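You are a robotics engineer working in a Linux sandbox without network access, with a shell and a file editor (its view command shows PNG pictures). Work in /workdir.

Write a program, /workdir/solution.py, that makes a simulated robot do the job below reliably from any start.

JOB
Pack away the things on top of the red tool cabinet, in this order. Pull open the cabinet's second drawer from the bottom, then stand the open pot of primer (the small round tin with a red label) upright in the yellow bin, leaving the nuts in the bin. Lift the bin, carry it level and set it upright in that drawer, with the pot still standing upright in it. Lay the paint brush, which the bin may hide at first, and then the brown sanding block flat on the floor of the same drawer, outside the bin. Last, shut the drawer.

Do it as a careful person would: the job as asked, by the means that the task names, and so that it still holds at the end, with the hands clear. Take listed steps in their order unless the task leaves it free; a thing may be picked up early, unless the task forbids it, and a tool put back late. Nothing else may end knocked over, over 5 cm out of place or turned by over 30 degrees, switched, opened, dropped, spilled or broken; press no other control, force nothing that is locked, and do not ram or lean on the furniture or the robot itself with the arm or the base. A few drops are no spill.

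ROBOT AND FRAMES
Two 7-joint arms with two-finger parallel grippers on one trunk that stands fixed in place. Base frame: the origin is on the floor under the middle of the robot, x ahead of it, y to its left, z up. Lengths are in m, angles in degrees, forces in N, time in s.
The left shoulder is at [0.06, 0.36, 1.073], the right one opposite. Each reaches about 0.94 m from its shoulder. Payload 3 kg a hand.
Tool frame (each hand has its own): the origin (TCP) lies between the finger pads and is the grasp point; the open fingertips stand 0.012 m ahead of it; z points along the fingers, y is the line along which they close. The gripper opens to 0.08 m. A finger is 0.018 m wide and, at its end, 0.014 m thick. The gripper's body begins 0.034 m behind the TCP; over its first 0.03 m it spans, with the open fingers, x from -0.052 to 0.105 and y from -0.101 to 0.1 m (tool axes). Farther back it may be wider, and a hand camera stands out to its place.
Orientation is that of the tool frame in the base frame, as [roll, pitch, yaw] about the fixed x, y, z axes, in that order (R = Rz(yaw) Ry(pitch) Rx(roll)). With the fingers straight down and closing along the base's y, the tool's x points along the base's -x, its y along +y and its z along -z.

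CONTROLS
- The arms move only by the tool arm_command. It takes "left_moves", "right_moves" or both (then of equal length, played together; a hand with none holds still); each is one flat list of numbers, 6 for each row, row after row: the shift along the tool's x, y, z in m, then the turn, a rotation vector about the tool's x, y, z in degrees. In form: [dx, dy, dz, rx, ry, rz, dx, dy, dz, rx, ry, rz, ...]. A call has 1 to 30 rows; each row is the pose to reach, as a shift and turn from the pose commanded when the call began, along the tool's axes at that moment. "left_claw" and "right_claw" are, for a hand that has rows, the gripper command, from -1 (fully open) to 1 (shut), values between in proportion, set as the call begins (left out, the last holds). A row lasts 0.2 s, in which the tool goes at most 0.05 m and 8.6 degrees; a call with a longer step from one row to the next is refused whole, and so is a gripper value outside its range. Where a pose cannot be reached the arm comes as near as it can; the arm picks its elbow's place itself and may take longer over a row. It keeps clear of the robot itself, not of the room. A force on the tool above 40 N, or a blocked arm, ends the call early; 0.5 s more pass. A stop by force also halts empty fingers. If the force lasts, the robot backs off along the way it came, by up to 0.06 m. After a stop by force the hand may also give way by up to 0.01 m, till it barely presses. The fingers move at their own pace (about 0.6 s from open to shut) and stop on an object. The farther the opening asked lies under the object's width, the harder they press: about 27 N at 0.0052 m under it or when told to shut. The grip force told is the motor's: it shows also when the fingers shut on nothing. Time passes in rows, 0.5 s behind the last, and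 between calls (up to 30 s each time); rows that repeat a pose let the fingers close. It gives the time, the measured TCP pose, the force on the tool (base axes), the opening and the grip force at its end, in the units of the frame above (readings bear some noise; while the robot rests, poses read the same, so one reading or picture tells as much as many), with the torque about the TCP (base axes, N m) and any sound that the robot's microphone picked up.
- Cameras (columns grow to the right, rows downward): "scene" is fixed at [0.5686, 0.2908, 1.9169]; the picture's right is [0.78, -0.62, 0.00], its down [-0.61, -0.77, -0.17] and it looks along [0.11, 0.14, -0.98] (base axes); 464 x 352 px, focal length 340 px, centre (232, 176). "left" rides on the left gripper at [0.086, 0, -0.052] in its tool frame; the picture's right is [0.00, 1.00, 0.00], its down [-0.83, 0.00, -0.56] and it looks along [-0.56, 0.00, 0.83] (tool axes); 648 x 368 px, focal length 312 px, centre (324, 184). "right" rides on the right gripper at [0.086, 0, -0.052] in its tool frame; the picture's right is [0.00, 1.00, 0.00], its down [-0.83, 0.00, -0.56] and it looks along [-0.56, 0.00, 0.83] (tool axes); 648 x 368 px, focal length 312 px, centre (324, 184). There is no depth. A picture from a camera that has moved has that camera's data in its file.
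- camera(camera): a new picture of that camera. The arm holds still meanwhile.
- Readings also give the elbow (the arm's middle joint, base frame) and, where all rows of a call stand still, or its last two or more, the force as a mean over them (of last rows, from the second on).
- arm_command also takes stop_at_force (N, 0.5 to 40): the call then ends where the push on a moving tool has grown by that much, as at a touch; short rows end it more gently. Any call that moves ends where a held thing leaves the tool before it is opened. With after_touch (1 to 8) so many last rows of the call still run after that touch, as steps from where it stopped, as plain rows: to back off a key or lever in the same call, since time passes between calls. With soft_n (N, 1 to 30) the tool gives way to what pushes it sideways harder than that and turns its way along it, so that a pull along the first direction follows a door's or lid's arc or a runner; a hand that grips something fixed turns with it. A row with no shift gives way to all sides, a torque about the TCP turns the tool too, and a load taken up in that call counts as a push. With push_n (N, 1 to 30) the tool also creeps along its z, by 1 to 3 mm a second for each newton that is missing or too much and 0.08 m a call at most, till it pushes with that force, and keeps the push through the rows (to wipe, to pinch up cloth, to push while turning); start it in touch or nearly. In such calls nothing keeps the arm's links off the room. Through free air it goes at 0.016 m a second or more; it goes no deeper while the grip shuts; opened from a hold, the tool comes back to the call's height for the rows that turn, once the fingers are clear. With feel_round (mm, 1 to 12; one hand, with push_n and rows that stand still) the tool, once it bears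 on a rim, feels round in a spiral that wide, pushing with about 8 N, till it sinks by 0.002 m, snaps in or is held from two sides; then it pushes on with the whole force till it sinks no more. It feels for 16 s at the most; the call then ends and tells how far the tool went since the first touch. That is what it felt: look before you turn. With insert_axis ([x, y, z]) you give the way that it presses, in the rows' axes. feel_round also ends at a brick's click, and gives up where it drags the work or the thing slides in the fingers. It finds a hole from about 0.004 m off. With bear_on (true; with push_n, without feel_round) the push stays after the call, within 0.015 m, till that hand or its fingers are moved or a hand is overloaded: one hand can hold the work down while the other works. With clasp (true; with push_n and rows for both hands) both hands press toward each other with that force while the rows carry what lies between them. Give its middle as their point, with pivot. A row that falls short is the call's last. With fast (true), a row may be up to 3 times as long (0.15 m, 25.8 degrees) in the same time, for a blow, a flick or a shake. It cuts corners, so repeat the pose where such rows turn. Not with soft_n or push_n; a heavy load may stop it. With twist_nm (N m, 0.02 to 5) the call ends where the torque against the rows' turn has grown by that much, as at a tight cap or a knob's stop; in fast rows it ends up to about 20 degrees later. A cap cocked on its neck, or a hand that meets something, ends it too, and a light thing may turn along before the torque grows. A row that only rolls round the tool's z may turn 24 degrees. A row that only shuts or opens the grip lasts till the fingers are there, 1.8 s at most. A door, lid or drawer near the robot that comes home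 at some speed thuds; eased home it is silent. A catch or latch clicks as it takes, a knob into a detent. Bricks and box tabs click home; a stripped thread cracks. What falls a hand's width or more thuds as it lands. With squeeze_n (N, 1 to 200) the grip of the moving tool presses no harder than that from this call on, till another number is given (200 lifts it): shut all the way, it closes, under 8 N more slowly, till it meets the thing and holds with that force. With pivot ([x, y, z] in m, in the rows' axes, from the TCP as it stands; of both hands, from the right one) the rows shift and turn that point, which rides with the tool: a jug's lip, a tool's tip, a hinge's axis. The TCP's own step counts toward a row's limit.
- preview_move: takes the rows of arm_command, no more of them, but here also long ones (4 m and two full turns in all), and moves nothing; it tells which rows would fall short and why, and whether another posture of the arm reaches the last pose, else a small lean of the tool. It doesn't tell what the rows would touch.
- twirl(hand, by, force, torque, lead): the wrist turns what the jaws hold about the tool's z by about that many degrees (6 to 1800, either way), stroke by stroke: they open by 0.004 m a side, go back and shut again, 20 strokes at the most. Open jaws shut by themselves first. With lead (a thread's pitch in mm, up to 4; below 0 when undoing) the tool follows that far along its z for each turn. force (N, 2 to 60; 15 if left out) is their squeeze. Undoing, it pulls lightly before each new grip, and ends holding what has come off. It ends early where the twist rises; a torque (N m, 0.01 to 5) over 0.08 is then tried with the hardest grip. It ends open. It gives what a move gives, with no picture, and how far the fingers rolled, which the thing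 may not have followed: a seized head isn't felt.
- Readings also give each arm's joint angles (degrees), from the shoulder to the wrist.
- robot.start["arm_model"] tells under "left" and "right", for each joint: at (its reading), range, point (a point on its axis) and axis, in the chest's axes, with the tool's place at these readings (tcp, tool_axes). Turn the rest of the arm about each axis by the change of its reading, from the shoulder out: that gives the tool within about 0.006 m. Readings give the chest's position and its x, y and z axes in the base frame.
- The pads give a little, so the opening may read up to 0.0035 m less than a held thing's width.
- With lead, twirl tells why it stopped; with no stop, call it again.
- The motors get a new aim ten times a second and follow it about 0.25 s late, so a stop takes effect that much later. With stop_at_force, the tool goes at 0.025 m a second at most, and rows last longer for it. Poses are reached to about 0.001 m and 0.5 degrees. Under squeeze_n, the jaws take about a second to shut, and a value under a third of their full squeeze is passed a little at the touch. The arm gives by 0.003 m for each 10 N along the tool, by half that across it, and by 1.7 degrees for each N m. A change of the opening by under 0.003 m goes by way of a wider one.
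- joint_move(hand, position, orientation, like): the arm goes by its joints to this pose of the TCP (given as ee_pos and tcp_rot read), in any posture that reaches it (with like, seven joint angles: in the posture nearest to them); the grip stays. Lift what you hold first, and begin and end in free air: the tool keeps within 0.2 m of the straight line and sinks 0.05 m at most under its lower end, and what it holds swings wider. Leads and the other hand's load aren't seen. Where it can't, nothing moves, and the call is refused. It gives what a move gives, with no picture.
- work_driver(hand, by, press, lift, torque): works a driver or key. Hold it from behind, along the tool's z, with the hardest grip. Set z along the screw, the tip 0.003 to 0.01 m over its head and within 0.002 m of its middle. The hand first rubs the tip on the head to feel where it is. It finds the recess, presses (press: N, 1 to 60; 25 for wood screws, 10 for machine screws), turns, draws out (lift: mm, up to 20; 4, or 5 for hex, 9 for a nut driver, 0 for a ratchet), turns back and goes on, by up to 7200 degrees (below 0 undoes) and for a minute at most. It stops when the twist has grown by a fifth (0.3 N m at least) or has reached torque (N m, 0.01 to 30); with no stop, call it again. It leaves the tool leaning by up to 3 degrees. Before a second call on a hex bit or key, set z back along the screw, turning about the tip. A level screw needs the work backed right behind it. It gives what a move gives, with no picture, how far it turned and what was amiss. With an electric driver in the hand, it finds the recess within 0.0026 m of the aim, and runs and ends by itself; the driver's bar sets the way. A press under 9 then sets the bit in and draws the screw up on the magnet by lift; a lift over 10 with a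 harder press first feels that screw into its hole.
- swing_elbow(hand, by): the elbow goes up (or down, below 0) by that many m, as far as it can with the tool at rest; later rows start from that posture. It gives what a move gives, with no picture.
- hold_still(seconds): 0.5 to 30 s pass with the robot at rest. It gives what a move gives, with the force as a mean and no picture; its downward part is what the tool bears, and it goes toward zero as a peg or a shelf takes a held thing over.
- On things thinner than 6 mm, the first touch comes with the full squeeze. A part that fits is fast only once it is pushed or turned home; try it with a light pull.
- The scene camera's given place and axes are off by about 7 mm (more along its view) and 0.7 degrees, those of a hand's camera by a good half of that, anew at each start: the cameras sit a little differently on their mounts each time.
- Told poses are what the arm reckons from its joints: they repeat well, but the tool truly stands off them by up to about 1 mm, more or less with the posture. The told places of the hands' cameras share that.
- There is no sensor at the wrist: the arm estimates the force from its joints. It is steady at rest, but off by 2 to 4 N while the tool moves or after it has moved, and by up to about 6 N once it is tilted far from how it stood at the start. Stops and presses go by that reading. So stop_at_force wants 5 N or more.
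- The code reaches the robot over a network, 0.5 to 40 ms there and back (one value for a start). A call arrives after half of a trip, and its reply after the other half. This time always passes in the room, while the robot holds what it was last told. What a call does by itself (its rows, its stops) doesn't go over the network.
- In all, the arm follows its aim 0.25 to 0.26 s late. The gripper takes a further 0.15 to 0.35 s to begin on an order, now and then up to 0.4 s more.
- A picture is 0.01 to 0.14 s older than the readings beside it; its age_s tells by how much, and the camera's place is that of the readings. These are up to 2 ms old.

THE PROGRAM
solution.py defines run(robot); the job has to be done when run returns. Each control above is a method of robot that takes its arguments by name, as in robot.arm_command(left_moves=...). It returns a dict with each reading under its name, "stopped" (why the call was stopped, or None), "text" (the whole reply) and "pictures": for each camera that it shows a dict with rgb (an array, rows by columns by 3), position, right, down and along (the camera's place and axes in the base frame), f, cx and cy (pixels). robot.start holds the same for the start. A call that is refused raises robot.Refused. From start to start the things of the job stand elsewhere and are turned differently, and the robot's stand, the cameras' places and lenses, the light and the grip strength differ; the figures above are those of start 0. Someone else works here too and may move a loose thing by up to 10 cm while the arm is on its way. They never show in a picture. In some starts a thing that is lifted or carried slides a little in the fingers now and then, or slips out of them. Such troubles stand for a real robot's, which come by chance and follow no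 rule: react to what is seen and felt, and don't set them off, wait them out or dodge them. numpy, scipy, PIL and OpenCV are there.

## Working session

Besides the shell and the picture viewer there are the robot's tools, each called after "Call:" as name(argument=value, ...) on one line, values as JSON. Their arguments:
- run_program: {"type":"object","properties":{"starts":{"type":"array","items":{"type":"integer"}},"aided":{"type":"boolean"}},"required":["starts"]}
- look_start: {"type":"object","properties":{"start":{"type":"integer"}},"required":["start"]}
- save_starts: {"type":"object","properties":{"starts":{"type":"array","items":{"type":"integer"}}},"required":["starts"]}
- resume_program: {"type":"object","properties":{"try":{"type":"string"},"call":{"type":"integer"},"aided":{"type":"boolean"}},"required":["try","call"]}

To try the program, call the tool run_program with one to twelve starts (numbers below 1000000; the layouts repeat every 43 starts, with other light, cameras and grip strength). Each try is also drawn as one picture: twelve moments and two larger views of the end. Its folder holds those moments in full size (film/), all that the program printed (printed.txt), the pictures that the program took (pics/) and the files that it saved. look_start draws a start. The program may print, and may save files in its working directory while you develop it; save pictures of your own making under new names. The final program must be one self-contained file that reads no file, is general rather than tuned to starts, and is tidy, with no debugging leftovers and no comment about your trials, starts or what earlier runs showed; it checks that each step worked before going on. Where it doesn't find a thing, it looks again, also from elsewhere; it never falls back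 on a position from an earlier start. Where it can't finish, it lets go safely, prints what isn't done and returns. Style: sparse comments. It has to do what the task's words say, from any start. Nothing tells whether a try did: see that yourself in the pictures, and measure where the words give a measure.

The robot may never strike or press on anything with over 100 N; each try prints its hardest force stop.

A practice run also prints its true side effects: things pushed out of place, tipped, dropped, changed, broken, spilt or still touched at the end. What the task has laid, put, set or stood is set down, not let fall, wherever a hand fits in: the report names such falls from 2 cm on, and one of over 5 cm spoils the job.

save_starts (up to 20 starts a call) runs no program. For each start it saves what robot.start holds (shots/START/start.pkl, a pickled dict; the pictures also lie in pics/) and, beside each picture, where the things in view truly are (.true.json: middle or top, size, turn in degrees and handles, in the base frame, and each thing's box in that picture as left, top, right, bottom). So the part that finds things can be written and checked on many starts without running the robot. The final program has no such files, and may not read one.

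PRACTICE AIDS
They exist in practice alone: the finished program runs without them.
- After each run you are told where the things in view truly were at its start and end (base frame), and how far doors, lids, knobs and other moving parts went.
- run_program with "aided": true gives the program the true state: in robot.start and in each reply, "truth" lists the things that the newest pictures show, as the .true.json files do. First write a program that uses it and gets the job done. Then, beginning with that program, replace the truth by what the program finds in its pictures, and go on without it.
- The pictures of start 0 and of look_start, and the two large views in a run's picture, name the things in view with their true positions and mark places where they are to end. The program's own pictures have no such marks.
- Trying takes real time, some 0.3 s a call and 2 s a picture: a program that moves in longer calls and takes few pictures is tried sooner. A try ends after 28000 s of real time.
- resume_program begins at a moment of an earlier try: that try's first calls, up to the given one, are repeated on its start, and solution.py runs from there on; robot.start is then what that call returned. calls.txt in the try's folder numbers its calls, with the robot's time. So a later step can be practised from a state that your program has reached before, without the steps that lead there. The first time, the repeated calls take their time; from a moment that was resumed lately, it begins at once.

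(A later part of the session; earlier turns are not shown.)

Call:
run_program(starts=[227,228,229,230,231,232,233,234,235,236,237,238])

```text
start 227: the program ran to its end; ended at 507 s after 284 calls; force stops 0; side effects: none; picture: runs/044_start227/film.png
truly, at the start (base frame, m): fifth tool cabinet drawer middle [0.715, -0.05, 0.433], slid to 0.0 (shut 0.0, open 0.375); primer pot middle [0.769, -0.329, 0.997], turned -6.0 degrees; nut bin top [0.71, -0.05, 0.964], turned -180.0 degrees; nut bin middle [0.71, -0.05, 1.022], turned -180.0 degrees; paint brush middle [0.892, 0.158, 0.968], turned -118.0 degrees; sanding block middle [0.685, 0.201, 0.975], turned 35.0 degrees; nut middle [0.756, -0.128, 0.968], turned 41.0 degrees; nut middle [0.742, -0.078, 0.968], turned 26.0 degrees; nut middle [0.749, -0.03, 0.968], turned 14.0 degrees; nut middle [0.757, -0.001, 0.968], turned 51.0 degrees; top tool cabinet drawer middle [0.721, -0.05, 0.872], slid to 0.0 (shut 0.0, open 0.375)
truly, at the end (base frame, m): fifth tool cabinet drawer middle [0.715, -0.05, 0.433], slid to -0.0 (shut 0.0, open 0.375); primer pot middle [0.772, -0.24, 0.415], turned -78.0 degrees; nut bin middle [0.772, -0.243, 0.429], turned 90.0 degrees; paint brush middle [0.77, 0.141, 0.374], turned -150.0 degrees; sanding block middle [0.77, 0.02, 0.381], turned 0.0 degrees
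truly, parts that move: fifth tool cabinet drawer slides from 0 (shut) to 375 (open) mm: 0 at the start, 0 to 372.5 on the way, -0 at the end; top tool cabinet drawer slides from 0 (shut) to 375 (open) mm: 0 at the start, 0 to 0 on the way, 0 at the end; second tool cabinet drawer slides from 0 (shut) to 375 (open) mm: 0 at the start, 0 to 0 on the way, 0 at the end; third tool cabinet drawer slides from 0 (shut) to 375 (open) mm: 0 at the start, 0 to 0 on the way, 0 at the end; fourth tool cabinet drawer slides from 0 (shut) to 375 (open) mm: 0 at the start, 0 to 0 on the way, 0 at the end; bottom tool cabinet drawer slides from 0 (shut) to 375 (open) mm: 0 at the start, 0 to 0 on the way, 0 at the end; right steel cupboard door turns from 0 (shut) to 105 (open) degrees: 0 at the start, 0 to 0 on the way, 0 at the end
All things are packed away and the drawer is shut.

start 228: the program ran to its end; ended at 460 s after 240 calls; force stops 0; side effects: none; picture: runs/044_start228/film.png
truly, at the start (base frame, m): fifth tool cabinet drawer middle [0.647, 0.364, 0.433], slid to 0.0 (shut 0.0, open 0.375); primer pot middle [0.746, 0.18, 0.997], turned 138.0 degrees; nut bin top [0.643, 0.361, 0.964], turned -135.0 degrees; nut bin middle [0.643, 0.361, 1.022], turned -135.0 degrees; paint brush middle [0.807, 0.456, 0.968], turned 116.0 degrees; sanding block middle [0.575, 0.607, 0.975], turned 89.0 degrees; nut middle [0.607, 0.397, 0.968], turned 46.0 degrees; nut middle [0.687, 0.307, 0.968], turned 61.0 degrees; nut middle [0.642, 0.428, 0.968], turned 96.0 degrees; nut middle [0.674, 0.339, 0.968], turned 87.0 degrees; nut middle [0.636, 0.364, 0.968], turned 87.0 degrees; nut middle [0.657, 0.402, 0.968], turned 59.0 degrees
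truly, at the end (base frame, m): fifth tool cabinet drawer middle [0.647, 0.364, 0.433], slid to -0.0 (shut 0.0, open 0.375); sanding block middle [0.577, 0.508, 0.381], turned 134.0 degrees
truly, parts that move: fifth tool cabinet drawer slides from 0 (shut) to 375 (open) mm: 0 at the start, 0 to 366.5 on the way, -0 at the end; top tool cabinet drawer slides from 0 (shut) to 375 (open) mm: 0 at the start, 0 to 0 on the way, 0 at the end; second tool cabinet drawer slides from 0 (shut) to 375 (open) mm: 0 at the start, 0 to 0 on the way, 0 at the end; third tool cabinet drawer slides from 0 (shut) to 375 (open) mm: 0 at the start, 0 to 0 on the way, 0 at the end; fourth tool cabinet drawer slides from 0 (shut) to 375 (open) mm: 0 at the start, 0 to 0 on the way, 0 at the end; bottom tool cabinet drawer slides from 0 (shut) to 375 (open) mm: 0 at the start, 0 to 0 on the way, 0 at the end; press die slides from 0 (shut) to 7 (open) mm: -0 at the start, -0 to -0 on the way, -0 at the end
All things are packed away and the drawer is shut.

start 229: the program ran to its end; ended at 573 s after 302 calls; force stops 0; side effects: none; picture: runs/044_start229/film.png
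truly, at the start (base frame, m): fifth tool cabinet drawer middle [0.682, 0.258, 0.433], slid to 0.0 (shut 0.0, open 0.375); primer pot middle [0.962, 0.162, 0.997], turned 105.0 degrees; nut bin top [0.679, 0.255, 0.964], turned -135.0 degrees; nut bin middle [0.679, 0.255, 1.022], turned -135.0 degrees; paint brush middle [0.835, 0.474, 0.968], turned -43.0 degrees; sanding block middle [0.642, 0.591, 0.975], turned -100.0 degrees; nut middle [0.605, 0.268, 0.968], turned 75.0 degrees; nut middle [0.699, 0.175, 0.968], turned 86.0 degrees; nut middle [0.643, 0.291, 0.968], turned 46.0 degrees; nut middle [0.678, 0.207, 0.968], turned 99.0 degrees; nut middle [0.678, 0.322, 0.968], turned 96.0 degrees; nut middle [0.723, 0.201, 0.968], turned 61.0 degrees; nut middle [0.671, 0.258, 0.968], turned 87.0 degrees; nut middle [0.693, 0.296, 0.968], turned 59.0 degrees; nut middle [0.709, 0.233, 0.968], turned 87.0 degrees; nut middle [0.721, 0.257, 0.968], turned 71.0 degrees
truly, at the end (base frame, m): fifth tool cabinet drawer middle [0.682, 0.258, 0.433], slid to -0.0 (shut 0.0, open 0.375); sanding block middle [0.683, 0.333, 0.381], turned -45.0 degrees
truly, parts that move: fifth tool cabinet drawer slides from 0 (shut) to 375 (open) mm: 0 at the start, 0 to 369.2 on the way, -0 at the end; top tool cabinet drawer slides from 0 (shut) to 375 (open) mm: 0 at the start, 0 to 0 on the way, 0 at the end; second tool cabinet drawer slides from 0 (shut) to 375 (open) mm: 0 at the start, 0 to 0 on the way, 0 at the end; third tool cabinet drawer slides from 0 (shut) to 375 (open) mm: 0 at the start, 0 to 0 on the way, 0 at the end; fourth tool cabinet drawer slides from 0 (shut) to 375 (open) mm: 0 at the start, 0 to 0 on the way, 0 at the end; bottom tool cabinet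 drawer slides from 0 (shut) to 375 (open) mm: 0 at the start, 0 to 0 on the way, 0 at the end
All things are packed away and the drawer is shut.

start 230: the program ran to its end; ended at 562 s after 282 calls; force stops 0; side effects: none; picture: runs/044_start230/film.png
truly, at the start (base frame, m): fifth tool cabinet drawer middle [0.682, 0.329, 0.433], slid to 0.0 (shut 0.0, open 0.375); primer pot middle [0.977, 0.287, 0.997], turned -21.0 degrees; nut bin top [0.679, 0.325, 0.964], turned -135.0 degrees; nut bin middle [0.679, 0.325, 1.022], turned -135.0 degrees; paint brush middle [0.8, 0.539, 0.968], turned 147.0 degrees; sanding block middle [0.602, 0.628, 0.975], turned 163.0 degrees; nut middle [0.678, 0.278, 0.968], turned 99.0 degrees; nut middle [0.643, 0.362, 0.968], turned 46.0 degrees; nut middle [0.678, 0.393, 0.968], turned 96.0 degrees; nut middle [0.723, 0.272, 0.968], turned 61.0 degrees; nut middle [0.671, 0.329, 0.968], turned 87.0 degrees; nut middle [0.709, 0.304, 0.968], turned 87.0 degrees; nut middle [0.693, 0.367, 0.968], turned 59.0 degrees; nut middle [0.721, 0.328, 0.968], turned 71.0 degrees
truly, at the end (base frame, m): fifth tool cabinet drawer middle [0.682, 0.329, 0.433], slid to -0.0 (shut 0.0, open 0.375); nut bin middle [0.86, 0.231, 0.429], turned -44.0 degrees; paint brush middle [0.585, 0.502, 0.374], turned -105.0 degrees; sanding block middle [0.67, 0.415, 0.381], turned -135.0 degrees
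truly, parts that move: fifth tool cabinet drawer slides from 0 (shut) to 375 (open) mm: 0 at the start, 0 to 366.9 on the way, -0 at the end; top tool cabinet drawer slides from 0 (shut) to 375 (open) mm: 0 at the start, 0 to 0 on the way, 0 at the end; second tool cabinet drawer slides from 0 (shut) to 375 (open) mm: 0 at the start, 0 to 0 on the way, 0 at the end; third tool cabinet drawer slides from 0 (shut) to 375 (open) mm: 0 at the start, 0 to 0 on the way, 0 at the end; fourth tool cabinet drawer slides from 0 (shut) to 375 (open) mm: 0 at the start, 0 to 0 on the way, 0 at the end; bottom tool cabinet drawer slides from 0 (shut) to 375 (open) mm: 0 at the start, 0 to 0 on the way, 0 at the end
All things are packed away and the drawer is shut.

start 231: the program ran to its end; ended at 510 s after 286 calls; force stops 0; side effects: none; picture: runs/044_start231/film.png
truly, at the start (base frame, m): fifth tool cabinet drawer middle [0.665, 0.1, 0.433], slid to 0.0 (shut 0.0, open 0.375); primer pot middle [0.821, -0.034, 0.997], turned 66.0 degrees; nut bin top [0.66, 0.1, 0.964], turned -180.0 degrees; nut bin middle [0.66, 0.1, 1.022], turned -180.0 degrees; paint brush middle [0.85, 0.1, 0.968], turned -180.0 degrees; sanding block middle [0.813, 0.269, 0.975], turned -94.0 degrees; nut middle [0.66, 0.152, 0.968], turned 1.0 degrees; nut middle [0.618, 0.03, 0.968], turned 41.0 degrees; nut middle [0.653, 0.031, 0.968], turned 16.0 degrees; nut middle [0.707, 0.149, 0.968], turned 51.0 degrees; nut middle [0.706, 0.022, 0.968], turned 41.0 degrees; nut middle [0.657, 0.108, 0.968], turned 42.0 degrees; nut middle [0.626, 0.067, 0.968], turned 54.0 degrees; nut middle [0.699, 0.12, 0.968], turned 14.0 degrees; nut middle [0.666, 0.064, 0.968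], turned 42.0 degrees; nut middle [0.692, 0.072, 0.968], turned 26.0 degrees
truly, at the end (base frame, m): fifth tool cabinet drawer middle [0.665, 0.1, 0.433], slid to -0.0 (shut 0.0, open 0.375); nut bin middle [0.71, -0.094, 0.429], turned 90.0 degrees; paint brush middle [0.713, 0.111, 0.374], turned -179.0 degrees; sanding block middle [0.713, 0.251, 0.381], turned -180.0 degrees
truly, parts that move: fifth tool cabinet drawer slides from 0 (shut) to 375 (open) mm: 0 at the start, 0 to 353.2 on the way, -0 at the end; right steel cupboard door turns from 0 (shut) to 105 (open) degrees: 0 at the start, 0 to 0 on the way, 0 at the end; fourth tool cabinet drawer slides from 0 (shut) to 375 (open) mm: 0 at the start, 0 to 0 on the way, 0 at the end; third tool cabinet drawer slides from 0 (shut) to 375 (open) mm: 0 at the start, 0 to 0 on the way, 0 at the end; bottom tool cabinet drawer slides from 0 (shut) to 375 (open) mm: 0 at the start, 0 to 0 on the way, 0 at the end; second tool cabinet drawer slides from 0 (shut) to 375 (open) mm: 0 at the start, 0 to 0 on the way, 0 at the end; top tool cabinet drawer slides from 0 (shut) to 375 (open) mm: 0 at the start, 0 to 0 on the way, 0 at the end
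All things are packed away and the drawer is shut.

start 232: the program ran to its end; ended at 554 s after 303 calls; force stops 0; side effects: none; picture: runs/044_start232/film.png
truly, at the start (base frame, m): fifth tool cabinet drawer middle [0.715, 0.25, 0.433], slid to 0.0 (shut 0.0, open 0.375); primer pot middle [0.72, 0.054, 0.997], turned 20.0 degrees; nut bin top [0.71, 0.25, 0.964], turned -180.0 degrees; nut bin middle [0.71, 0.25, 1.022], turned -180.0 degrees; paint brush middle [0.975, 0.19, 0.968], turned 121.0 degrees; sanding block middle [0.802, 0.504, 0.975], turned 118.0 degrees; nut middle [0.703, 0.181, 0.968], turned 16.0 degrees; nut middle [0.676, 0.217, 0.968], turned 54.0 degrees; nut middle [0.756, 0.172, 0.968], turned 41.0 degrees; nut middle [0.716, 0.214, 0.968], turned 42.0 degrees; nut middle [0.742, 0.222, 0.968], turned 26.0 degrees; nut middle [0.71, 0.302, 0.968], turned 1.0 degrees; nut middle [0.707, 0.258, 0.968], turned 42.0 degrees; nut middle [0.749, 0.27, 0.968], turned 14.0 degrees; nut middle [0.757, 0.299, 0.968], turned 51.0 degrees
truly, at the end (base frame, m): fifth tool cabinet drawer middle [0.715, 0.25, 0.433], slid to -0.0 (shut 0.0, open 0.375); sanding block middle [0.766, 0.381, 0.381], turned 90.0 degrees; press ram middle [0.57, -0.47, 1.146], slid to 0.0 (shut 0.0, open 0.045); press die middle [0.57, -0.47, 1.018], slid to -0.0 (shut 0.0, open 0.007)
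truly, parts that move: fifth tool cabinet drawer slides from 0 (shut) to 375 (open) mm: 0 at the start, 0 to 369.9 on the way, -0 at the end; press ram slides from 0 (shut) to 45 (open) mm: 0 at the start, 0 to 0 on the way, 0 at the end; press die slides from 0 (shut) to 7 (open) mm: -0 at the start, -0 to -0 on the way, -0 at the end; right steel cupboard door turns from 0 (shut) to 105 (open) degrees: 0 at the start, 0 to 0 on the way, 0 at the end; top tool cabinet drawer slides from 0 (shut) to 375 (open) mm: 0 at the start, 0 to 0 on the way, 0 at the end; second tool cabinet drawer slides from 0 (shut) to 375 (open) mm: 0 at the start, 0 to 0 on the way, 0 at the end; third tool cabinet drawer slides from 0 (shut) to 375 (open) mm: 0 at the start, 0 to 0 on the way, 0 at the end; fourth tool cabinet drawer slides from 0 (shut) to 375 (open) mm: 0 at the start, 0 to 0 on the way, 0 at the end
All things are packed away and the drawer is shut.

start 233: the program ran to its end; ended at 566 s after 305 calls; force stops 0; side effects: none; picture: runs/044_start233/film.png
truly, at the start (base frame, m): fifth tool cabinet drawer middle [0.715, -0.25, 0.433], slid to 0.0 (shut 0.0, open 0.375); primer pot middle [0.667, -0.529, 0.997], turned -49.0 degrees; nut bin top [0.706, -0.207, 0.964], turned -174.0 degrees; nut bin middle [0.706, -0.207, 1.022], turned -174.0 degrees; paint brush middle [0.929, -0.267, 0.968], turned -111.0 degrees; sanding block middle [0.681, 0.032, 0.975], turned -12.0 degrees; nut middle [0.76, -0.28, 0.968], turned 46.0 degrees; nut middle [0.741, -0.231, 0.968], turned 32.0 degrees; nut middle [0.743, -0.184, 0.968], turned 20.0 degrees; nut middle [0.748, -0.154, 0.968], turned 56.0 degrees; top tool cabinet drawer middle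 [0.721, -0.25, 0.872], slid to 0.0 (shut 0.0, open 0.375)
truly, at the end (base frame, m): fifth tool cabinet drawer middle [0.715, -0.25, 0.433], slid to -0.0 (shut 0.0, open 0.375); nut bin middle [0.773, -0.445, 0.429], turned -90.0 degrees; paint brush middle [0.764, -0.08, 0.374], turned 180.0 degrees; sanding block middle [0.769, -0.203, 0.381], turned -89.0 degrees
truly, parts that move: fifth tool cabinet drawer slides from 0 (shut) to 375 (open) mm: 0 at the start, 0 to 370.7 on the way, -0 at the end; top tool cabinet drawer slides from 0 (shut) to 375 (open) mm: 0 at the start, 0 to 0 on the way, 0 at the end; second tool cabinet drawer slides from 0 (shut) to 375 (open) mm: 0 at the start, 0 to 0 on the way, 0 at the end; third tool cabinet drawer slides from 0 (shut) to 375 (open) mm: 0 at the start, 0 to 0 on the way, 0 at the end; fourth tool cabinet drawer slides from 0 (shut) to 375 (open) mm: 0 at the start, 0 to 0 on the way, 0 at the end; bottom tool cabinet drawer slides from 0 (shut) to 375 (open) mm: 0 at the start, 0 to 0 on the way, 0 at the end; right steel cupboard door turns from 0 (shut) to 105 (open) degrees: 0 at the start, 0 to 0 on the way, 0 at the end
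All things are packed away and the drawer is shut.

start 234: the program ran to its end; ended at 388 s after 221 calls; force stops 0; side effects: none; picture: runs/044_start234/film.png
truly, at the start (base frame, m): fifth tool cabinet drawer middle [0.753, 0.329, 0.433], slid to 0.0 (shut 0.0, open 0.375); primer pot middle [0.863, 0.151, 0.997], turned 173.0 degrees; nut bin top [0.677, 0.412, 0.964], turned 40.0 degrees; nut bin middle [0.677, 0.412, 1.022], turned 40.0 degrees; paint brush middle [0.843, 0.496, 0.968], turned 134.0 degrees; sanding block middle [0.632, 0.626, 0.975], turned -131.0 degrees; nut middle [0.638, 0.469, 0.968], turned -124.0 degrees; nut middle [0.649, 0.436, 0.968], turned -97.0 degrees; nut middle [0.664, 0.492, 0.968], turned -99.0 degrees; nut middle [0.682, 0.459, 0.968], turned -86.0 degrees; nut middle [0.685, 0.408, 0.968], turned -98.0 degrees; nut middle [0.71, 0.372, 0.968], turned -139.0 degrees; nut middle [0.719, 0.432, 0.968], turned -92.0 degrees; nut middle [0.75, 0.392, 0.968], turned -109.0 degrees
truly, at the end (base frame, m): fifth tool cabinet drawer middle [0.753, 0.329, 0.433], slid to -0.0 (shut 0.0, open 0.375); nut bin middle [0.928, 0.228, 0.429], turned 135.0 degrees; paint brush middle [0.655, 0.503, 0.374], turned -105.0 degrees; sanding block middle [0.756, 0.486, 0.381], turned -135.0 degrees
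truly, parts that move: fifth tool cabinet drawer slides from 0 (shut) to 375 (open) mm: 0 at the start, 0 to 369.2 on the way, -0 at the end; top tool cabinet drawer slides from 0 (shut) to 375 (open) mm: 0 at the start, 0 to 0 on the way, 0 at the end; second tool cabinet drawer slides from 0 (shut) to 375 (open) mm: 0 at the start, 0 to 0 on the way, 0 at the end; third tool cabinet drawer slides from 0 (shut) to 375 (open) mm: 0 at the start, 0 to 0 on the way, 0 at the end; fourth tool cabinet drawer slides from 0 (shut) to 375 (open) mm: 0 at the start, 0 to 0 on the way, 0 at the end; bottom tool cabinet drawer slides from 0 (shut) to 375 (open) mm: 0 at the start, 0 to 0 on the way, 0 at the end
All things are packed away and the drawer is shut.

start 235: the program ran to its end; ended at 479 s after 265 calls; force stops 0; side effects: none; picture: runs/044_start235/film.png
truly, at the start (base frame, m): fifth tool cabinet drawer middle [0.715, 0.15, 0.433], slid to 0.0 (shut 0.0, open 0.375); primer pot middle [0.713, -0.075, 0.997], turned -65.0 degrees; nut bin top [0.71, 0.15, 0.964], turned -180.0 degrees; nut bin middle [0.71, 0.15, 1.022], turned -180.0 degrees; paint brush middle [0.929, 0.094, 0.968], turned -89.0 degrees; sanding block middle [0.78, 0.374, 0.975], turned -169.0 degrees; nut middle [0.703, 0.081, 0.968], turned 16.0 degrees; nut middle [0.71, 0.202, 0.968], turned 1.0 degrees; nut middle [0.716, 0.114, 0.968], turned 42.0 degrees; nut middle [0.707, 0.158, 0.968], turned 42.0 degrees; nut middle [0.742, 0.122, 0.968], turned 26.0 degrees; nut middle [0.757, 0.199, 0.968], turned 51.0 degrees; nut middle [0.749, 0.17, 0.968], turned 14.0 degrees
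truly, at the end (base frame, m): fifth tool cabinet drawer middle [0.715, 0.15, 0.433], slid to -0.0 (shut 0.0, open 0.375); nut bin middle [0.77, -0.041, 0.429], turned 90.0 degrees; paint brush middle [0.773, 0.165, 0.374], turned 180.0 degrees; sanding block middle [0.768, 0.286, 0.381], turned -180.0 degrees; press ram middle [0.57, -0.57, 1.146], slid to 0.0 (shut 0.0, open 0.045)
truly, parts that move: fifth tool cabinet drawer slides from 0 (shut) to 375 (open) mm: 0 at the start, 0 to 368.7 on the way, -0 at the end; top tool cabinet drawer slides from 0 (shut) to 375 (open) mm: 0 at the start, 0 to 0 on the way, 0 at the end; second tool cabinet drawer slides from 0 (shut) to 375 (open) mm: 0 at the start, 0 to 0 on the way, 0 at the end; third tool cabinet drawer slides from 0 (shut) to 375 (open) mm: 0 at the start, 0 to 0 on the way, 0 at the end; fourth tool cabinet drawer slides from 0 (shut) to 375 (open) mm: 0 at the start, 0 to 0 on the way, 0 at the end; bottom tool cabinet drawer slides from 0 (shut) to 375 (open) mm: 0 at the start, 0 to 0 on the way, 0 at the end; right steel cupboard door turns from 0 (shut) to 105 (open) degrees: 0 at the start, 0 to 0 on the way, 0 at the end; press ram slides from 0 (shut) to 45 (open) mm: 0 at the start, 0 to 0 on the way, 0 at the end
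All things are packed away and the drawer is shut.

start 236: the program ran to its end; ended at 446 s after 248 calls; force stops 0; side effects: none; picture: runs/044_start236/film.png
truly, at the start (base frame, m): fifth tool cabinet drawer middle [0.765, 0.1, 0.433], slid to 0.0 (shut 0.0, open 0.375); primer pot middle [0.728, -0.174, 0.997], turned 103.0 degrees; nut bin top [0.76, 0.1, 0.964], turned -180.0 degrees; nut bin middle [0.76, 0.1, 1.022], turned -180.0 degrees; paint brush middle [0.975, 0.234, 0.968], turned -74.0 degrees; sanding block middle [0.825, 0.331, 0.975], turned -143.0 degrees; nut middle [0.753, 0.031, 0.968], turned 16.0 degrees; nut middle [0.726, 0.067, 0.968], turned 54.0 degrees; nut middle [0.766, 0.063, 0.968], turned 42.0 degrees; nut middle [0.806, 0.022, 0.968], turned 41.0 degrees; nut middle [0.757, 0.108, 0.968], turned 42.0 degrees; nut middle [0.792, 0.072, 0.968], turned 26.0 degrees; nut middle [0.76, 0.151, 0.968], turned 1.0 degrees; nut middle [0.799, 0.119, 0.968], turned 14.0 degrees; nut middle [0.807, 0.149, 0.968], turned 51.0 degrees
truly, at the end (base frame, m): fifth tool cabinet drawer middle [0.765, 0.1, 0.433], slid to -0.0 (shut 0.0, open 0.375); nut bin middle [0.818, -0.094, 0.429], turned 90.0 degrees; paint brush middle [0.85, 0.292, 0.374], turned 30.0 degrees; sanding block middle [0.849, 0.172, 0.381], turned -150.0 degrees
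truly, parts that move: fifth tool cabinet drawer slides from 0 (shut) to 375 (open) mm: 0 at the start, 0 to 365.9 on the way, -0 at the end; top tool cabinet drawer slides from 0 (shut) to 375 (open) mm: 0 at the start, 0 to 0 on the way, 0 at the end; second tool cabinet drawer slides from 0 (shut) to 375 (open) mm: 0 at the start, 0 to 0 on the way, 0 at the end; third tool cabinet drawer slides from 0 (shut) to 375 (open) mm: 0 at the start, 0 to 0 on the way, 0 at the end; fourth tool cabinet drawer slides from 0 (shut) to 375 (open) mm: 0 at the start, 0 to 0 on the way, 0 at the end; bottom tool cabinet drawer slides from 0 (shut) to 375 (open) mm: 0 at the start, 0 to 0 on the way, 0 at the end; right steel cupboard door turns from 0 (shut) to 105 (open) degrees: 0 at the start, 0 to 0 on the way, 0 at the end
All things are packed away and the drawer is shut.

start 237: the program ran to its end; ended at 520 s after 254 calls; force stops 0; side effects: none; picture: runs/044_start237/film.png
truly, at the start (base frame, m): fifth tool cabinet drawer middle [0.612, 0.612, 0.433], slid to 0.0 (shut 0.0, open 0.375); primer pot middle [0.824, 0.438, 0.997], turned 37.0 degrees; nut bin top [0.608, 0.608, 0.964], turned -135.0 degrees; nut bin middle [0.608, 0.608, 1.022], turned -135.0 degrees; paint brush middle [0.808, 0.73, 0.968], turned -5.0 degrees; sanding block middle [0.566, 0.843, 0.975], turned 51.0 degrees; nut middle [0.572, 0.644, 0.968], turned 46.0 degrees; nut middle [0.601, 0.611, 0.968], turned 87.0 degrees; nut middle [0.638, 0.586, 0.968], turned 87.0 degrees; nut middle [0.652, 0.554, 0.968], turned 61.0 degrees; nut middle [0.622, 0.65, 0.968], turned 59.0 degrees; nut middle [0.607, 0.676, 0.968], turned 96.0 degrees; nut middle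 [0.651, 0.611, 0.968], turned 71.0 degrees
truly, at the end (base frame, m): fifth tool cabinet drawer middle [0.612, 0.612, 0.433], slid to -0.0 (shut 0.0, open 0.375); nut bin middle [0.786, 0.512, 0.429], turned 135.0 degrees; paint brush middle [0.572, 0.641, 0.374], turned 165.0 degrees; sanding block middle [0.643, 0.743, 0.381], turned 45.0 degrees
truly, parts that move: fifth tool cabinet drawer slides from 0 (shut) to 375 (open) mm: 0 at the start, 0 to 365.7 on the way, -0 at the end; top tool cabinet drawer slides from 0 (shut) to 375 (open) mm: 0 at the start, 0 to 0 on the way, 0 at the end; second tool cabinet drawer slides from 0 (shut) to 375 (open) mm: 0 at the start, 0 to 0 on the way, 0 at the end; third tool cabinet drawer slides from 0 (shut) to 375 (open) mm: 0 at the start, 0 to 0 on the way, 0 at the end; fourth tool cabinet drawer slides from 0 (shut) to 375 (open) mm: 0 at the start, 0 to 0 on the way, 0 at the end; bottom tool cabinet drawer slides from 0 (shut) to 375 (open) mm: 0 at the start, 0 to 0 on the way, 0 at the end; press die slides from 0 (shut) to 7 (open) mm: -0 at the start, -0 to -0 on the way, -0 at the end
All things are packed away and the drawer is shut.

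start 238: the program ran to its end; ended at 512 s after 283 calls; force stops 0; side effects: none; picture: runs/044_start238/film.png
truly, at the start (base frame, m): fifth tool cabinet drawer middle [0.715, -0.25, 0.433], slid to 0.0 (shut 0.0, open 0.375); primer pot middle [0.918, -0.506, 0.997], turned -28.0 degrees; nut bin top [0.721, -0.306, 0.964], turned -5.0 degrees; nut bin middle [0.721, -0.306, 1.022], turned -5.0 degrees; paint brush middle [0.945, -0.116, 0.968], turned 78.0 degrees; sanding block middle [0.709, 0.015, 0.975], turned -2.0 degrees; nut middle [0.758, -0.371, 0.968], turned -154.0 degrees; nut middle [0.765, -0.321, 0.968], turned -137.0 degrees; nut middle [0.769, -0.24, 0.968], turned -144.0 degrees
truly, at the end (base frame, m): fifth tool cabinet drawer middle [0.715, -0.25, 0.433], slid to -0.0 (shut 0.0, open 0.375); primer pot middle [0.769, -0.437, 0.415], turned 99.0 degrees; nut bin middle [0.767, -0.442, 0.429], turned 90.0 degrees; paint brush middle [0.773, -0.078, 0.374], turned -179.0 degrees; sanding block middle [0.768, -0.197, 0.381], turned -90.0 degrees
truly, parts that move: fifth tool cabinet drawer slides from 0 (shut) to 375 (open) mm: 0 at the start, 0 to 366.4 on the way, -0 at the end; top tool cabinet drawer slides from 0 (shut) to 375 (open) mm: 0 at the start, 0 to 0 on the way, 0 at the end; second tool cabinet drawer slides from 0 (shut) to 375 (open) mm: 0 at the start, 0 to 0 on the way, 0 at the end; third tool cabinet drawer slides from 0 (shut) to 375 (open) mm: 0 at the start, 0 to 0 on the way, 0 at the end; fourth tool cabinet drawer slides from 0 (shut) to 375 (open) mm: 0 at the start, 0 to 0 on the way, 0 at the end; bottom tool cabinet drawer slides from 0 (shut) to 375 (open) mm: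 0 at the start, 0 to 0 on the way, 0 at the end; right steel cupboard door turns from 0 (shut) to 105 (open) degrees: 0 at the start, 0 to 0 on the way, 0 at the end
All things are packed away and the drawer is shut.
```

```bash
cd /workdir && python dev/ver.py 044 2>&1 | cut -c1-200 | tail -30; python dev/intr.py 044 2>&1 | cut -c1-220 | tail -30; cat dev/intr.py
```

```text
227 -CCaaaaaaaCCaaaa-CCa-CCaaaaaaaaaaa-aaaa-CCa-Caaaa-Ca-CCaaaaaaa-aCCaaaa-CCa-CCaaaaaaaaCCa-a-aaaa-CCa-aaaaaa-Ca-aaaa-C
228 -CCaaaaaaaaaCCaaaa-CCa-CCaaaaaaaaaaaaaa-CCa-CCaaaaaaaaCCaaaa-CCa-CCaaaaaaa-aCCa-aaaa-CCa-aaaa-C
229 -CCaaaaaaaCCaaaa-Ca-CCaaaaaaCCaaaa-Ca-CCaaaaaaaaaCCaaaa-CCa-CCaaaaaaa-aaaaaaa-CCa-CCaaaaaa-aa-aa-a-aCCa-a-aaaa-CCa-CCaaaaaaaaCCa-aaaa-CCa-aaaa-C
230 -CCaaaaaaaCCaaaa-Ca-CCaaaaaaaCCaaaa-Ca-CCaaaaaaaaaCCaaaa-CCa-CCaaaaaaaaaaaaaa-CCa-CCaaaaaa-a-aa-aaa-aCCa-aaaa-CCa-CCaaaaaaaaCCa-aaaa-CCa-aaaa-C
231 -CCaaaaaaaCCaaaa-CCa-CCaaaaaaaaaaa-aaaa-CCa-CCaaaaaa-a-aa-a-aCCa-a-aaaa-CCa-CCaaaaaa-aaa-a-aCCaaaa-CCa-aaaaaa-Ca-aaaa-C
232 -CCaaaaaaaaaaCCaaaa-CCa-CCaaaaaaaaaaaa-aaaa-CCa-C-Ca-Caaaa-Ca-CCaaaaa-aa-aCCa-aaaa-CCa-CCaaaaa-a-aa-aaaaCC-a-aaaa-CCa-aaaaaa-Ca-aaaa-C
233 -CCaaaaaaaaa-Ca-CCaaaaaaaaCCaaaa-CCa-CCaaaaaaaaaaaaaaaa-CCa-Caaaa-Ca-CCaaaaaaaaCCaaaa-CCa-CCaaaaaaa-Ca-CCaaaaaaaaCCaaaaaaa-CCa-aaaaaa-Ca-aaaa-C
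234 -CCaaaaaaaaCCaaaa-CCa-CCaaaaaaaaaaaaaa-CCa-CCaaaaaaaaaCCaaa-Ca-CC-CCa-CCaaaaaaaaCCaaaa-CCa-aaaa-C
235 -CCaaaaaa-aaaCCaaaa-CCa-CCaaaaaaaaaaaaaa-CCa-Caaaa-Ca-CCaaaaaaaaCCaaaa-CCa-CCaaaaa-aaa-aaCCa-a-aaa-CCa-aaaaaa-Ca-aaaa-C
236 -CCaaaaaaaCCaaaa-CCa-CCaaaaaaaaaaaaaa-CCa-Caaaa-Ca-CCaaaaaa-aaa-aCCaaaa-CCa-CCaaaaaaaa-aCCa-aaaa-CCa-aaaa-C
237 -CCaaaaaaaCCaaaa-CCa-CCaaaaaaaa-aaaaaa-CCa-CCaaaaaaaa-aa-a-aCCa-aaaa-CCa-CCaaaaaaa-Ca-CCaaaaaaa-Ca-CCaaaaaaa-aaCCaaaa-CCa-aaaa-C
238 -CCaaaaaaa-aCCaaaa-CCa-CCaaaaaaaaaaaaaaaa-CCa-Caaaa-Ca-CCaaaaaaaaCCaaaa-CCa-CCaaaaa-aaaCCa-aaaaa-CCa-aaaaaa-Ca-aaaa-C
start233 85 93 aaaaaaaaajjjjj [2.5, 1.5, 3.2, 1.7, 1.6, 1.3, 1.8, 1.7, 1.3]
start233 216 222 aaaaaaajjjj [2.5, 3.0, 1.9, 2.1, 2.2, 1.9, 1.1]
start237 170 176 aaaaaaajjjj [2.5, 2.9, 1.7, 1.7, 2.6, 2.0, 1.1]
start237 190 196 aaaaaaajjj [3.1, 2.9, 1.7, 1.3, 2.7, 2.2, 1.1]
import sys,glob,re
for d in sorted(glob.glob('/workdir/runs/%s_start*'%sys.argv[1])):
    L=[l.split() for l in open(d+'/calls.txt')]
    s=''.join({'camera':'C','arm_command':'a','joint_move':'j','hold_still':'h'}.get(l[-1],'?') for l in L)
    for m in re.finditer(r'jCC(a[aj]*)Ca',s):
        k=m.group(1)
        if re.match(r'a{4}',k) and s[m.end()-3]=='j' and m.start()>60:
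            e=m.start(1)+len(k.rstrip('j'))
            print(d[-8:],m.start(1)+1,e,k,[round(float(L[i][1])-float(L[i-1][1]),1) for i in range(m.start(1),e)])
```

View /tmp/ver.png

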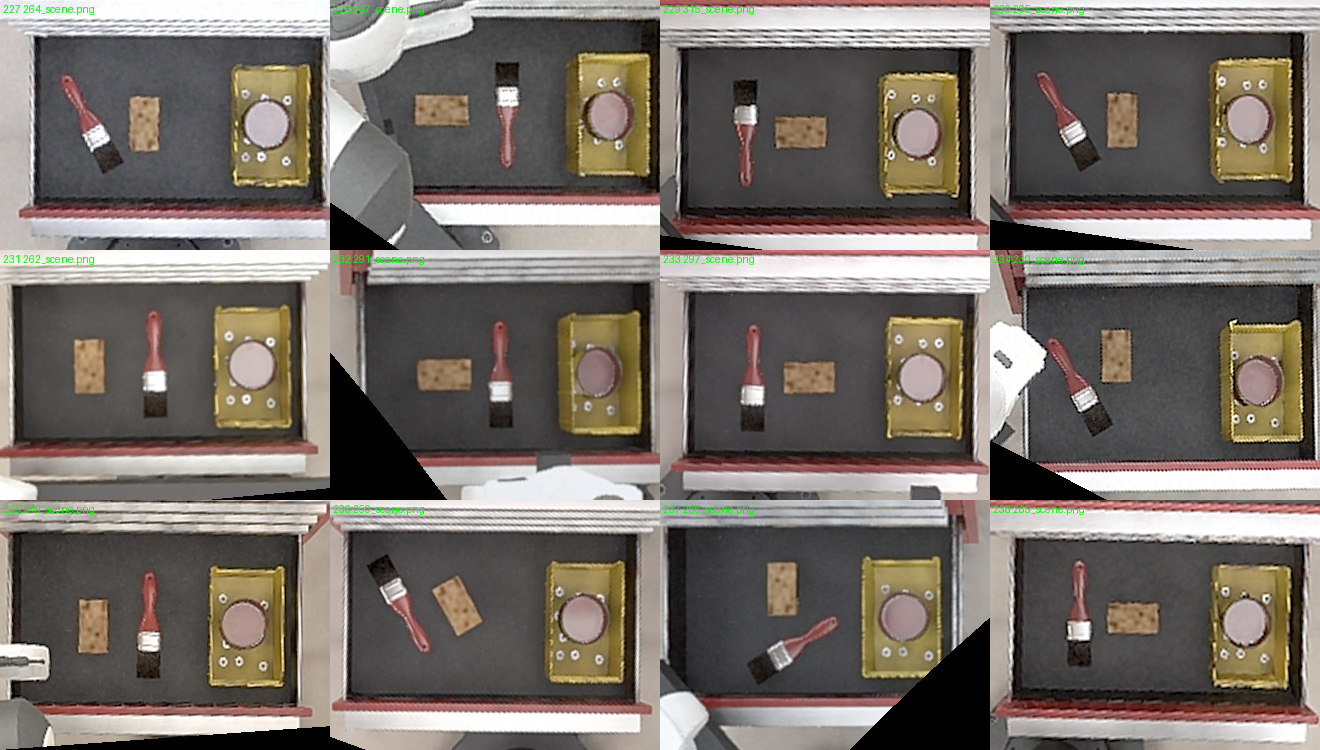

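```bash
cd /workdir && cat > solution.py <<'EOF'
def run(robot):
    s = robot.start
    print("PROBE", s.get("stopped"), "|", s.get("left_grip_width"), s.get("right_grip_width"), s.get("left_ee_pos"), s.get("right_ee_pos"))
    print([l for l in s["text"].splitlines() if "heard" in l or "sound" in l or "thud" in l])
EOF
sed -n '84,95p' runs/044_start233/calls.txt; echo; sed -n '215,223p' runs/044_start233/calls.txt; echo; sed -n '169,177p;189,197p' runs/044_start237/calls.txt; echo; python dev/intr.py 038; ls runs | tail -20; sed -n '135,160p' runs/044_start234/calls.txt | tr '\n' ';'
```

```text
84 128.4 s camera
85 130.9 s arm_command
86 132.4 s arm_command
87 135.6 s arm_command
88 137.3 s arm_command
89 138.9 s arm_command
90 140.2 s arm_command
91 142.0 s arm_command
92 143.7 s arm_command
93 145.0 s arm_command
94 146.8 s joint_move
95 148.2 s joint_move

215 405.8 s camera
216 408.3 s arm_command
217 411.3 s arm_command
218 413.2 s arm_command
219 415.3 s arm_command
220 417.5 s arm_command
221 419.4 s arm_command
222 420.5 s arm_command
223 422.0 s joint_move

169 319.0 s camera
170 321.5 s arm_command
171 324.4 s arm_command
172 326.1 s arm_command
173 327.8 s arm_command
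174 330.4 s arm_command
175 332.4 s arm_command
176 333.5 s arm_command
177 334.7 s joint_move
189 377.9 s camera
190 381.0 s arm_command
191 383.9 s arm_command
192 385.6 s arm_command
193 386.9 s arm_command
194 389.6 s arm_command
195 391.8 s arm_command
196 392.9 s arm_command
197 394.4 s joint_move

start203 182 186 aaaaajjjjj [3.0, 2.3, 0.8, 1.3, 1.2]
start207 214 220 aaaaaaajjjj [2.5, 2.9, 1.9, 1.5, 3.6, 2.1, 1.3]
start208 107 114 aaaaaaaajjj [3.5, 1.5, 3.2, 2.0, 2.7, 2.3, 2.5, 1.3]
start208 219 225 aaaaaaajjjj [1.9, 3.2, 1.8, 1.3, 4.4, 2.0, 1.3]
start214 121 129 aaaaaaaaajjjjj [2.6, 1.8, 2.9, 1.8, 1.3, 1.8, 1.8, 1.8, 1.1]
043_start219
043_start220
043_start221
043_start222
043_start223
043_start224
043_start225
043_start226
044_start227
044_start228
044_start229
044_start230
044_start231
044_start232
044_start233
044_start234
044_start235
044_start236
044_start237
044_start238
135 243.5 s arm_command;136 245.5 s arm_command;137 249.0 s arm_command;138 250.9 s arm_command;139 250.9 s camera;140 251.7 s camera;141 253.5 s arm_command;142 255.4 s arm_command;143 256.7 s arm_command;144 258.1 s joint_move;145 259.4 s joint_move;146 260.8 s joint_move;147 262.1 s joint_move;148 263.5 s joint_move;149 263.5 s camera;150 267.1 s arm_command;151 268.8 s joint_move;152 270.1 s joint_move;153 271.4 s joint_move;154 272.6 s joint_move;155 273.8 s joint_move;156 275.0 s joint_move;157 276.1 s joint_move;158 277.3 s joint_move;159 277.3 s camera;160 278.6 s camera;
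```

Call:
resume_program(try="044_start233", call=91)

```text
start 233: the program ran to its end; ended at 142 s after 0 calls; force stops 0; side effects: primer pot is still touched; picture: runs/045_start233/film.png
truly, at the start (base frame, m): fifth tool cabinet drawer middle [0.715, -0.25, 0.433], slid to 0.0 (shut 0.0, open 0.375); primer pot middle [0.667, -0.529, 0.997], turned -49.0 degrees; nut bin top [0.706, -0.207, 0.964], turned -174.0 degrees; nut bin middle [0.706, -0.207, 1.022], turned -174.0 degrees; paint brush middle [0.929, -0.267, 0.968], turned -111.0 degrees; sanding block middle [0.681, 0.032, 0.975], turned -12.0 degrees; nut middle [0.76, -0.28, 0.968], turned 46.0 degrees; nut middle [0.741, -0.231, 0.968], turned 32.0 degrees; nut middle [0.743, -0.184, 0.968], turned 20.0 degrees; nut middle [0.748, -0.154, 0.968], turned 56.0 degrees; top tool cabinet drawer middle [0.721, -0.25, 0.872], slid to 0.0 (shut 0.0, open 0.375)
truly, at the end (base frame, m): fifth tool cabinet drawer middle [0.344, -0.25, 0.433], slid to 0.3707 (shut 0.0, open 0.375); primer pot middle [0.666, -0.529, 0.997], turned -45.0 degrees; nut bin top [0.706, -0.207, 0.964], turned -174.0 degrees; nut bin middle [0.706, -0.207, 1.022], turned -174.0 degrees; fifth tool cabinet drawer inside top [0.44, -0.25, 0.366], turned -90.0 degrees; paint brush middle [0.929, -0.267, 0.968], turned -111.0 degrees; sanding block middle [0.681, 0.032, 0.975], turned -12.0 degrees; nut middle [0.76, -0.28, 0.968], turned 46.0 degrees; nut middle [0.741, -0.231, 0.968], turned 32.0 degrees; top tool cabinet drawer middle [0.721, -0.25, 0.872], slid to 0.0 (shut 0.0, open 0.375); nut middle [0.743, -0.184, 0.968], turned 20.0 degrees; nut middle [0.748, -0.154, 0.968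], turned 56.0 degrees; second tool cabinet drawer middle [0.721, -0.25, 0.779], slid to 0.0 (shut 0.0, open 0.375); third tool cabinet drawer middle [0.721, -0.25, 0.685], slid to 0.0 (shut 0.0, open 0.375)
truly, parts that move: fifth tool cabinet drawer slides from 0 (shut) to 375 (open) mm: 0 at the start, 0 to 370.7 on the way, 370.7 at the end; top tool cabinet drawer slides from 0 (shut) to 375 (open) mm: 0 at the start, 0 to 0 on the way, 0 at the end; second tool cabinet drawer slides from 0 (shut) to 375 (open) mm: 0 at the start, 0 to 0 on the way, 0 at the end; third tool cabinet drawer slides from 0 (shut) to 375 (open) mm: 0 at the start, 0 to 0 on the way, 0 at the end; fourth tool cabinet drawer slides from 0 (shut) to 375 (open) mm: 0 at the start, 0 to 0 on the way, 0 at the end; bottom tool cabinet drawer slides from 0 (shut) to 375 (open) mm: 0 at the start, 0 to 0 on the way, 0 at the end
PROBE stopped in row 6 (right hand): the force on the tool changed by as much as was asked; the commanded pose now lies on the row's line, as far along as the tool got | 0.08 0.0026 [0.237, 0.3127, 1.1993] [0.6818, -0.4828, 1.0393]
[]
```

Call:
resume_program(try="044_start233", call=220)

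```text
start 233: the program ran to its end; ended at 417 s after 0 calls; force stops 0; side effects: sander is still touched; picture: runs/046_start233/film.png
truly, at the start (base frame, m): fifth tool cabinet drawer middle [0.715, -0.25, 0.433], slid to 0.0 (shut 0.0, open 0.375); primer pot middle [0.667, -0.529, 0.997], turned -49.0 degrees; nut bin top [0.706, -0.207, 0.964], turned -174.0 degrees; nut bin middle [0.706, -0.207, 1.022], turned -174.0 degrees; paint brush middle [0.929, -0.267, 0.968], turned -111.0 degrees; sanding block middle [0.681, 0.032, 0.975], turned -12.0 degrees; nut middle [0.76, -0.28, 0.968], turned 46.0 degrees; nut middle [0.741, -0.231, 0.968], turned 32.0 degrees; nut middle [0.743, -0.184, 0.968], turned 20.0 degrees; nut middle [0.748, -0.154, 0.968], turned 56.0 degrees; top tool cabinet drawer middle [0.721, -0.25, 0.872], slid to 0.0 (shut 0.0, open 0.375)
truly, at the end (base frame, m): fifth tool cabinet drawer middle [0.344, -0.25, 0.433], slid to 0.3707 (shut 0.0, open 0.375); nut bin top [0.396, -0.444, 0.37], turned -90.0 degrees; nut bin middle [0.396, -0.444, 0.429], turned -90.0 degrees; fifth tool cabinet drawer inside top [0.44, -0.25, 0.366], turned -90.0 degrees; paint brush middle [0.388, -0.08, 0.374], turned 180.0 degrees; sanding block middle [0.619, -0.018, 1.015], turned -21.0 degrees; top tool cabinet drawer middle [0.721, -0.25, 0.872], slid to 0.0 (shut 0.0, open 0.375); second tool cabinet drawer middle [0.721, -0.25, 0.779], slid to 0.0 (shut 0.0, open 0.375); third tool cabinet drawer middle [0.721, -0.25, 0.685], slid to 0.0 (shut 0.0, open 0.375)
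truly, parts that move: fifth tool cabinet drawer slides from 0 (shut) to 375 (open) mm: 0 at the start, 0 to 370.7 on the way, 370.7 at the end; top tool cabinet drawer slides from 0 (shut) to 375 (open) mm: 0 at the start, 0 to 0 on the way, 0 at the end; second tool cabinet drawer slides from 0 (shut) to 375 (open) mm: 0 at the start, 0 to 0 on the way, 0 at the end; third tool cabinet drawer slides from 0 (shut) to 375 (open) mm: 0 at the start, 0 to 0 on the way, 0 at the end; fourth tool cabinet drawer slides from 0 (shut) to 375 (open) mm: 0 at the start, 0 to 0 on the way, 0 at the end; bottom tool cabinet drawer slides from 0 (shut) to 375 (open) mm: 0 at the start, 0 to 0 on the way, 0 at the end
PROBE None | 0.08 0.0614 [0.2372, 0.3125, 1.1992] [0.6179, -0.0173, 1.0279]
[]
```

Call:
resume_program(try="044_start237", call=174)

```text
start 237: the program ran to its end; ended at 330 s after 0 calls; force stops 0; side effects: sanding block was let fall 3 cm into its place; picture: runs/047_start237/film.png
truly, at the start (base frame, m): fifth tool cabinet drawer middle [0.612, 0.612, 0.433], slid to 0.0 (shut 0.0, open 0.375); primer pot middle [0.824, 0.438, 0.997], turned 37.0 degrees; nut bin top [0.608, 0.608, 0.964], turned -135.0 degrees; nut bin middle [0.608, 0.608, 1.022], turned -135.0 degrees; paint brush middle [0.808, 0.73, 0.968], turned -5.0 degrees; sanding block middle [0.566, 0.843, 0.975], turned 51.0 degrees; nut middle [0.572, 0.644, 0.968], turned 46.0 degrees; nut middle [0.601, 0.611, 0.968], turned 87.0 degrees; nut middle [0.638, 0.586, 0.968], turned 87.0 degrees; nut middle [0.652, 0.554, 0.968], turned 61.0 degrees; nut middle [0.622, 0.65, 0.968], turned 59.0 degrees; nut middle [0.607, 0.676, 0.968], turned 96.0 degrees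; nut middle [0.651, 0.611, 0.968], turned 71.0 degrees
truly, at the end (base frame, m): fifth tool cabinet drawer middle [0.353, 0.353, 0.433], slid to 0.3657 (shut 0.0, open 0.375); primer pot middle [0.523, 0.249, 0.415], turned -89.0 degrees; nut bin top [0.523, 0.249, 0.37], turned 135.0 degrees; nut bin middle [0.523, 0.249, 0.429], turned 135.0 degrees; fifth tool cabinet drawer inside top [0.421, 0.421, 0.366], turned -45.0 degrees; paint brush middle [0.309, 0.379, 0.374], turned 165.0 degrees; sanding block middle [0.551, 0.749, 0.975], turned 58.0 degrees; top tool cabinet drawer middle [0.616, 0.616, 0.872], slid to 0.0 (shut 0.0, open 0.375); second tool cabinet drawer middle [0.616, 0.616, 0.779], slid to 0.0 (shut 0.0, open 0.375); third tool cabinet drawer middle [0.616, 0.616, 0.685], slid to 0.0 (shut 0.0, open 0.375); fourth tool cabinet drawer middle [0.616, 0.616, 0.592], slid to 0.0 (shut 0.0, open 0.375)
truly, parts that move: fifth tool cabinet drawer slides from 0 (shut) to 375 (open) mm: 0 at the start, 0 to 365.7 on the way, 365.7 at the end; top tool cabinet drawer slides from 0 (shut) to 375 (open) mm: 0 at the start, 0 to 0 on the way, 0 at the end; second tool cabinet drawer slides from 0 (shut) to 375 (open) mm: 0 at the start, 0 to 0 on the way, 0 at the end; third tool cabinet drawer slides from 0 (shut) to 375 (open) mm: 0 at the start, 0 to 0 on the way, 0 at the end; fourth tool cabinet drawer slides from 0 (shut) to 375 (open) mm: 0 at the start, 0 to 0 on the way, 0 at the end; bottom tool cabinet drawer slides from 0 (shut) to 375 (open) mm: 0 at the start, 0 to 0 on the way, 0 at the end
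PROBE stopped in row 11 (left hand): the held thing left the tool; the commanded pose is now the measured one | 0.0 0.08 [0.5527, 0.6338, 1.0163] [0.243, -0.3616, 1.1993]
[]
```

Call:
resume_program(try="044_start237", call=194)

```text
start 237: the program ran to its end; ended at 390 s after 0 calls; force stops 0; side effects: sander is still touched; picture: runs/048_start237/film.png
truly, at the start (base frame, m): fifth tool cabinet drawer middle [0.612, 0.612, 0.433], slid to 0.0 (shut 0.0, open 0.375); primer pot middle [0.824, 0.438, 0.997], turned 37.0 degrees; nut bin top [0.608, 0.608, 0.964], turned -135.0 degrees; nut bin middle [0.608, 0.608, 1.022], turned -135.0 degrees; paint brush middle [0.808, 0.73, 0.968], turned -5.0 degrees; sanding block middle [0.566, 0.843, 0.975], turned 51.0 degrees; nut middle [0.572, 0.644, 0.968], turned 46.0 degrees; nut middle [0.601, 0.611, 0.968], turned 87.0 degrees; nut middle [0.638, 0.586, 0.968], turned 87.0 degrees; nut middle [0.652, 0.554, 0.968], turned 61.0 degrees; nut middle [0.622, 0.65, 0.968], turned 59.0 degrees; nut middle [0.607, 0.676, 0.968], turned 96.0 degrees; nut middle [0.651, 0.611, 0.968], turned 71.0 degrees
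truly, at the end (base frame, m): fifth tool cabinet drawer middle [0.353, 0.353, 0.433], slid to 0.3657 (shut 0.0, open 0.375); primer pot middle [0.523, 0.249, 0.415], turned -89.0 degrees; nut bin top [0.523, 0.249, 0.37], turned 135.0 degrees; nut bin middle [0.523, 0.249, 0.429], turned 135.0 degrees; fifth tool cabinet drawer inside top [0.421, 0.421, 0.366], turned -45.0 degrees; paint brush middle [0.309, 0.379, 0.374], turned 165.0 degrees; sanding block middle [0.542, 0.481, 1.016], turned 53.0 degrees; top tool cabinet drawer middle [0.616, 0.616, 0.872], slid to 0.0 (shut 0.0, open 0.375); second tool cabinet drawer middle [0.616, 0.616, 0.779], slid to 0.0 (shut 0.0, open 0.375); third tool cabinet drawer middle [0.616, 0.616, 0.685], slid to 0.0 (shut 0.0, open 0.375)
truly, parts that move: fifth tool cabinet drawer slides from 0 (shut) to 375 (open) mm: 0 at the start, 0 to 365.7 on the way, 365.7 at the end; top tool cabinet drawer slides from 0 (shut) to 375 (open) mm: 0 at the start, 0 to 0 on the way, 0 at the end; second tool cabinet drawer slides from 0 (shut) to 375 (open) mm: 0 at the start, 0 to 0 on the way, 0 at the end; third tool cabinet drawer slides from 0 (shut) to 375 (open) mm: 0 at the start, 0 to 0 on the way, 0 at the end; fourth tool cabinet drawer slides from 0 (shut) to 375 (open) mm: 0 at the start, 0 to 0 on the way, 0 at the end
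PROBE None | 0.0615 0.08 [0.5412, 0.4811, 1.0158] [0.2431, -0.3605, 1.1995]
[]
```

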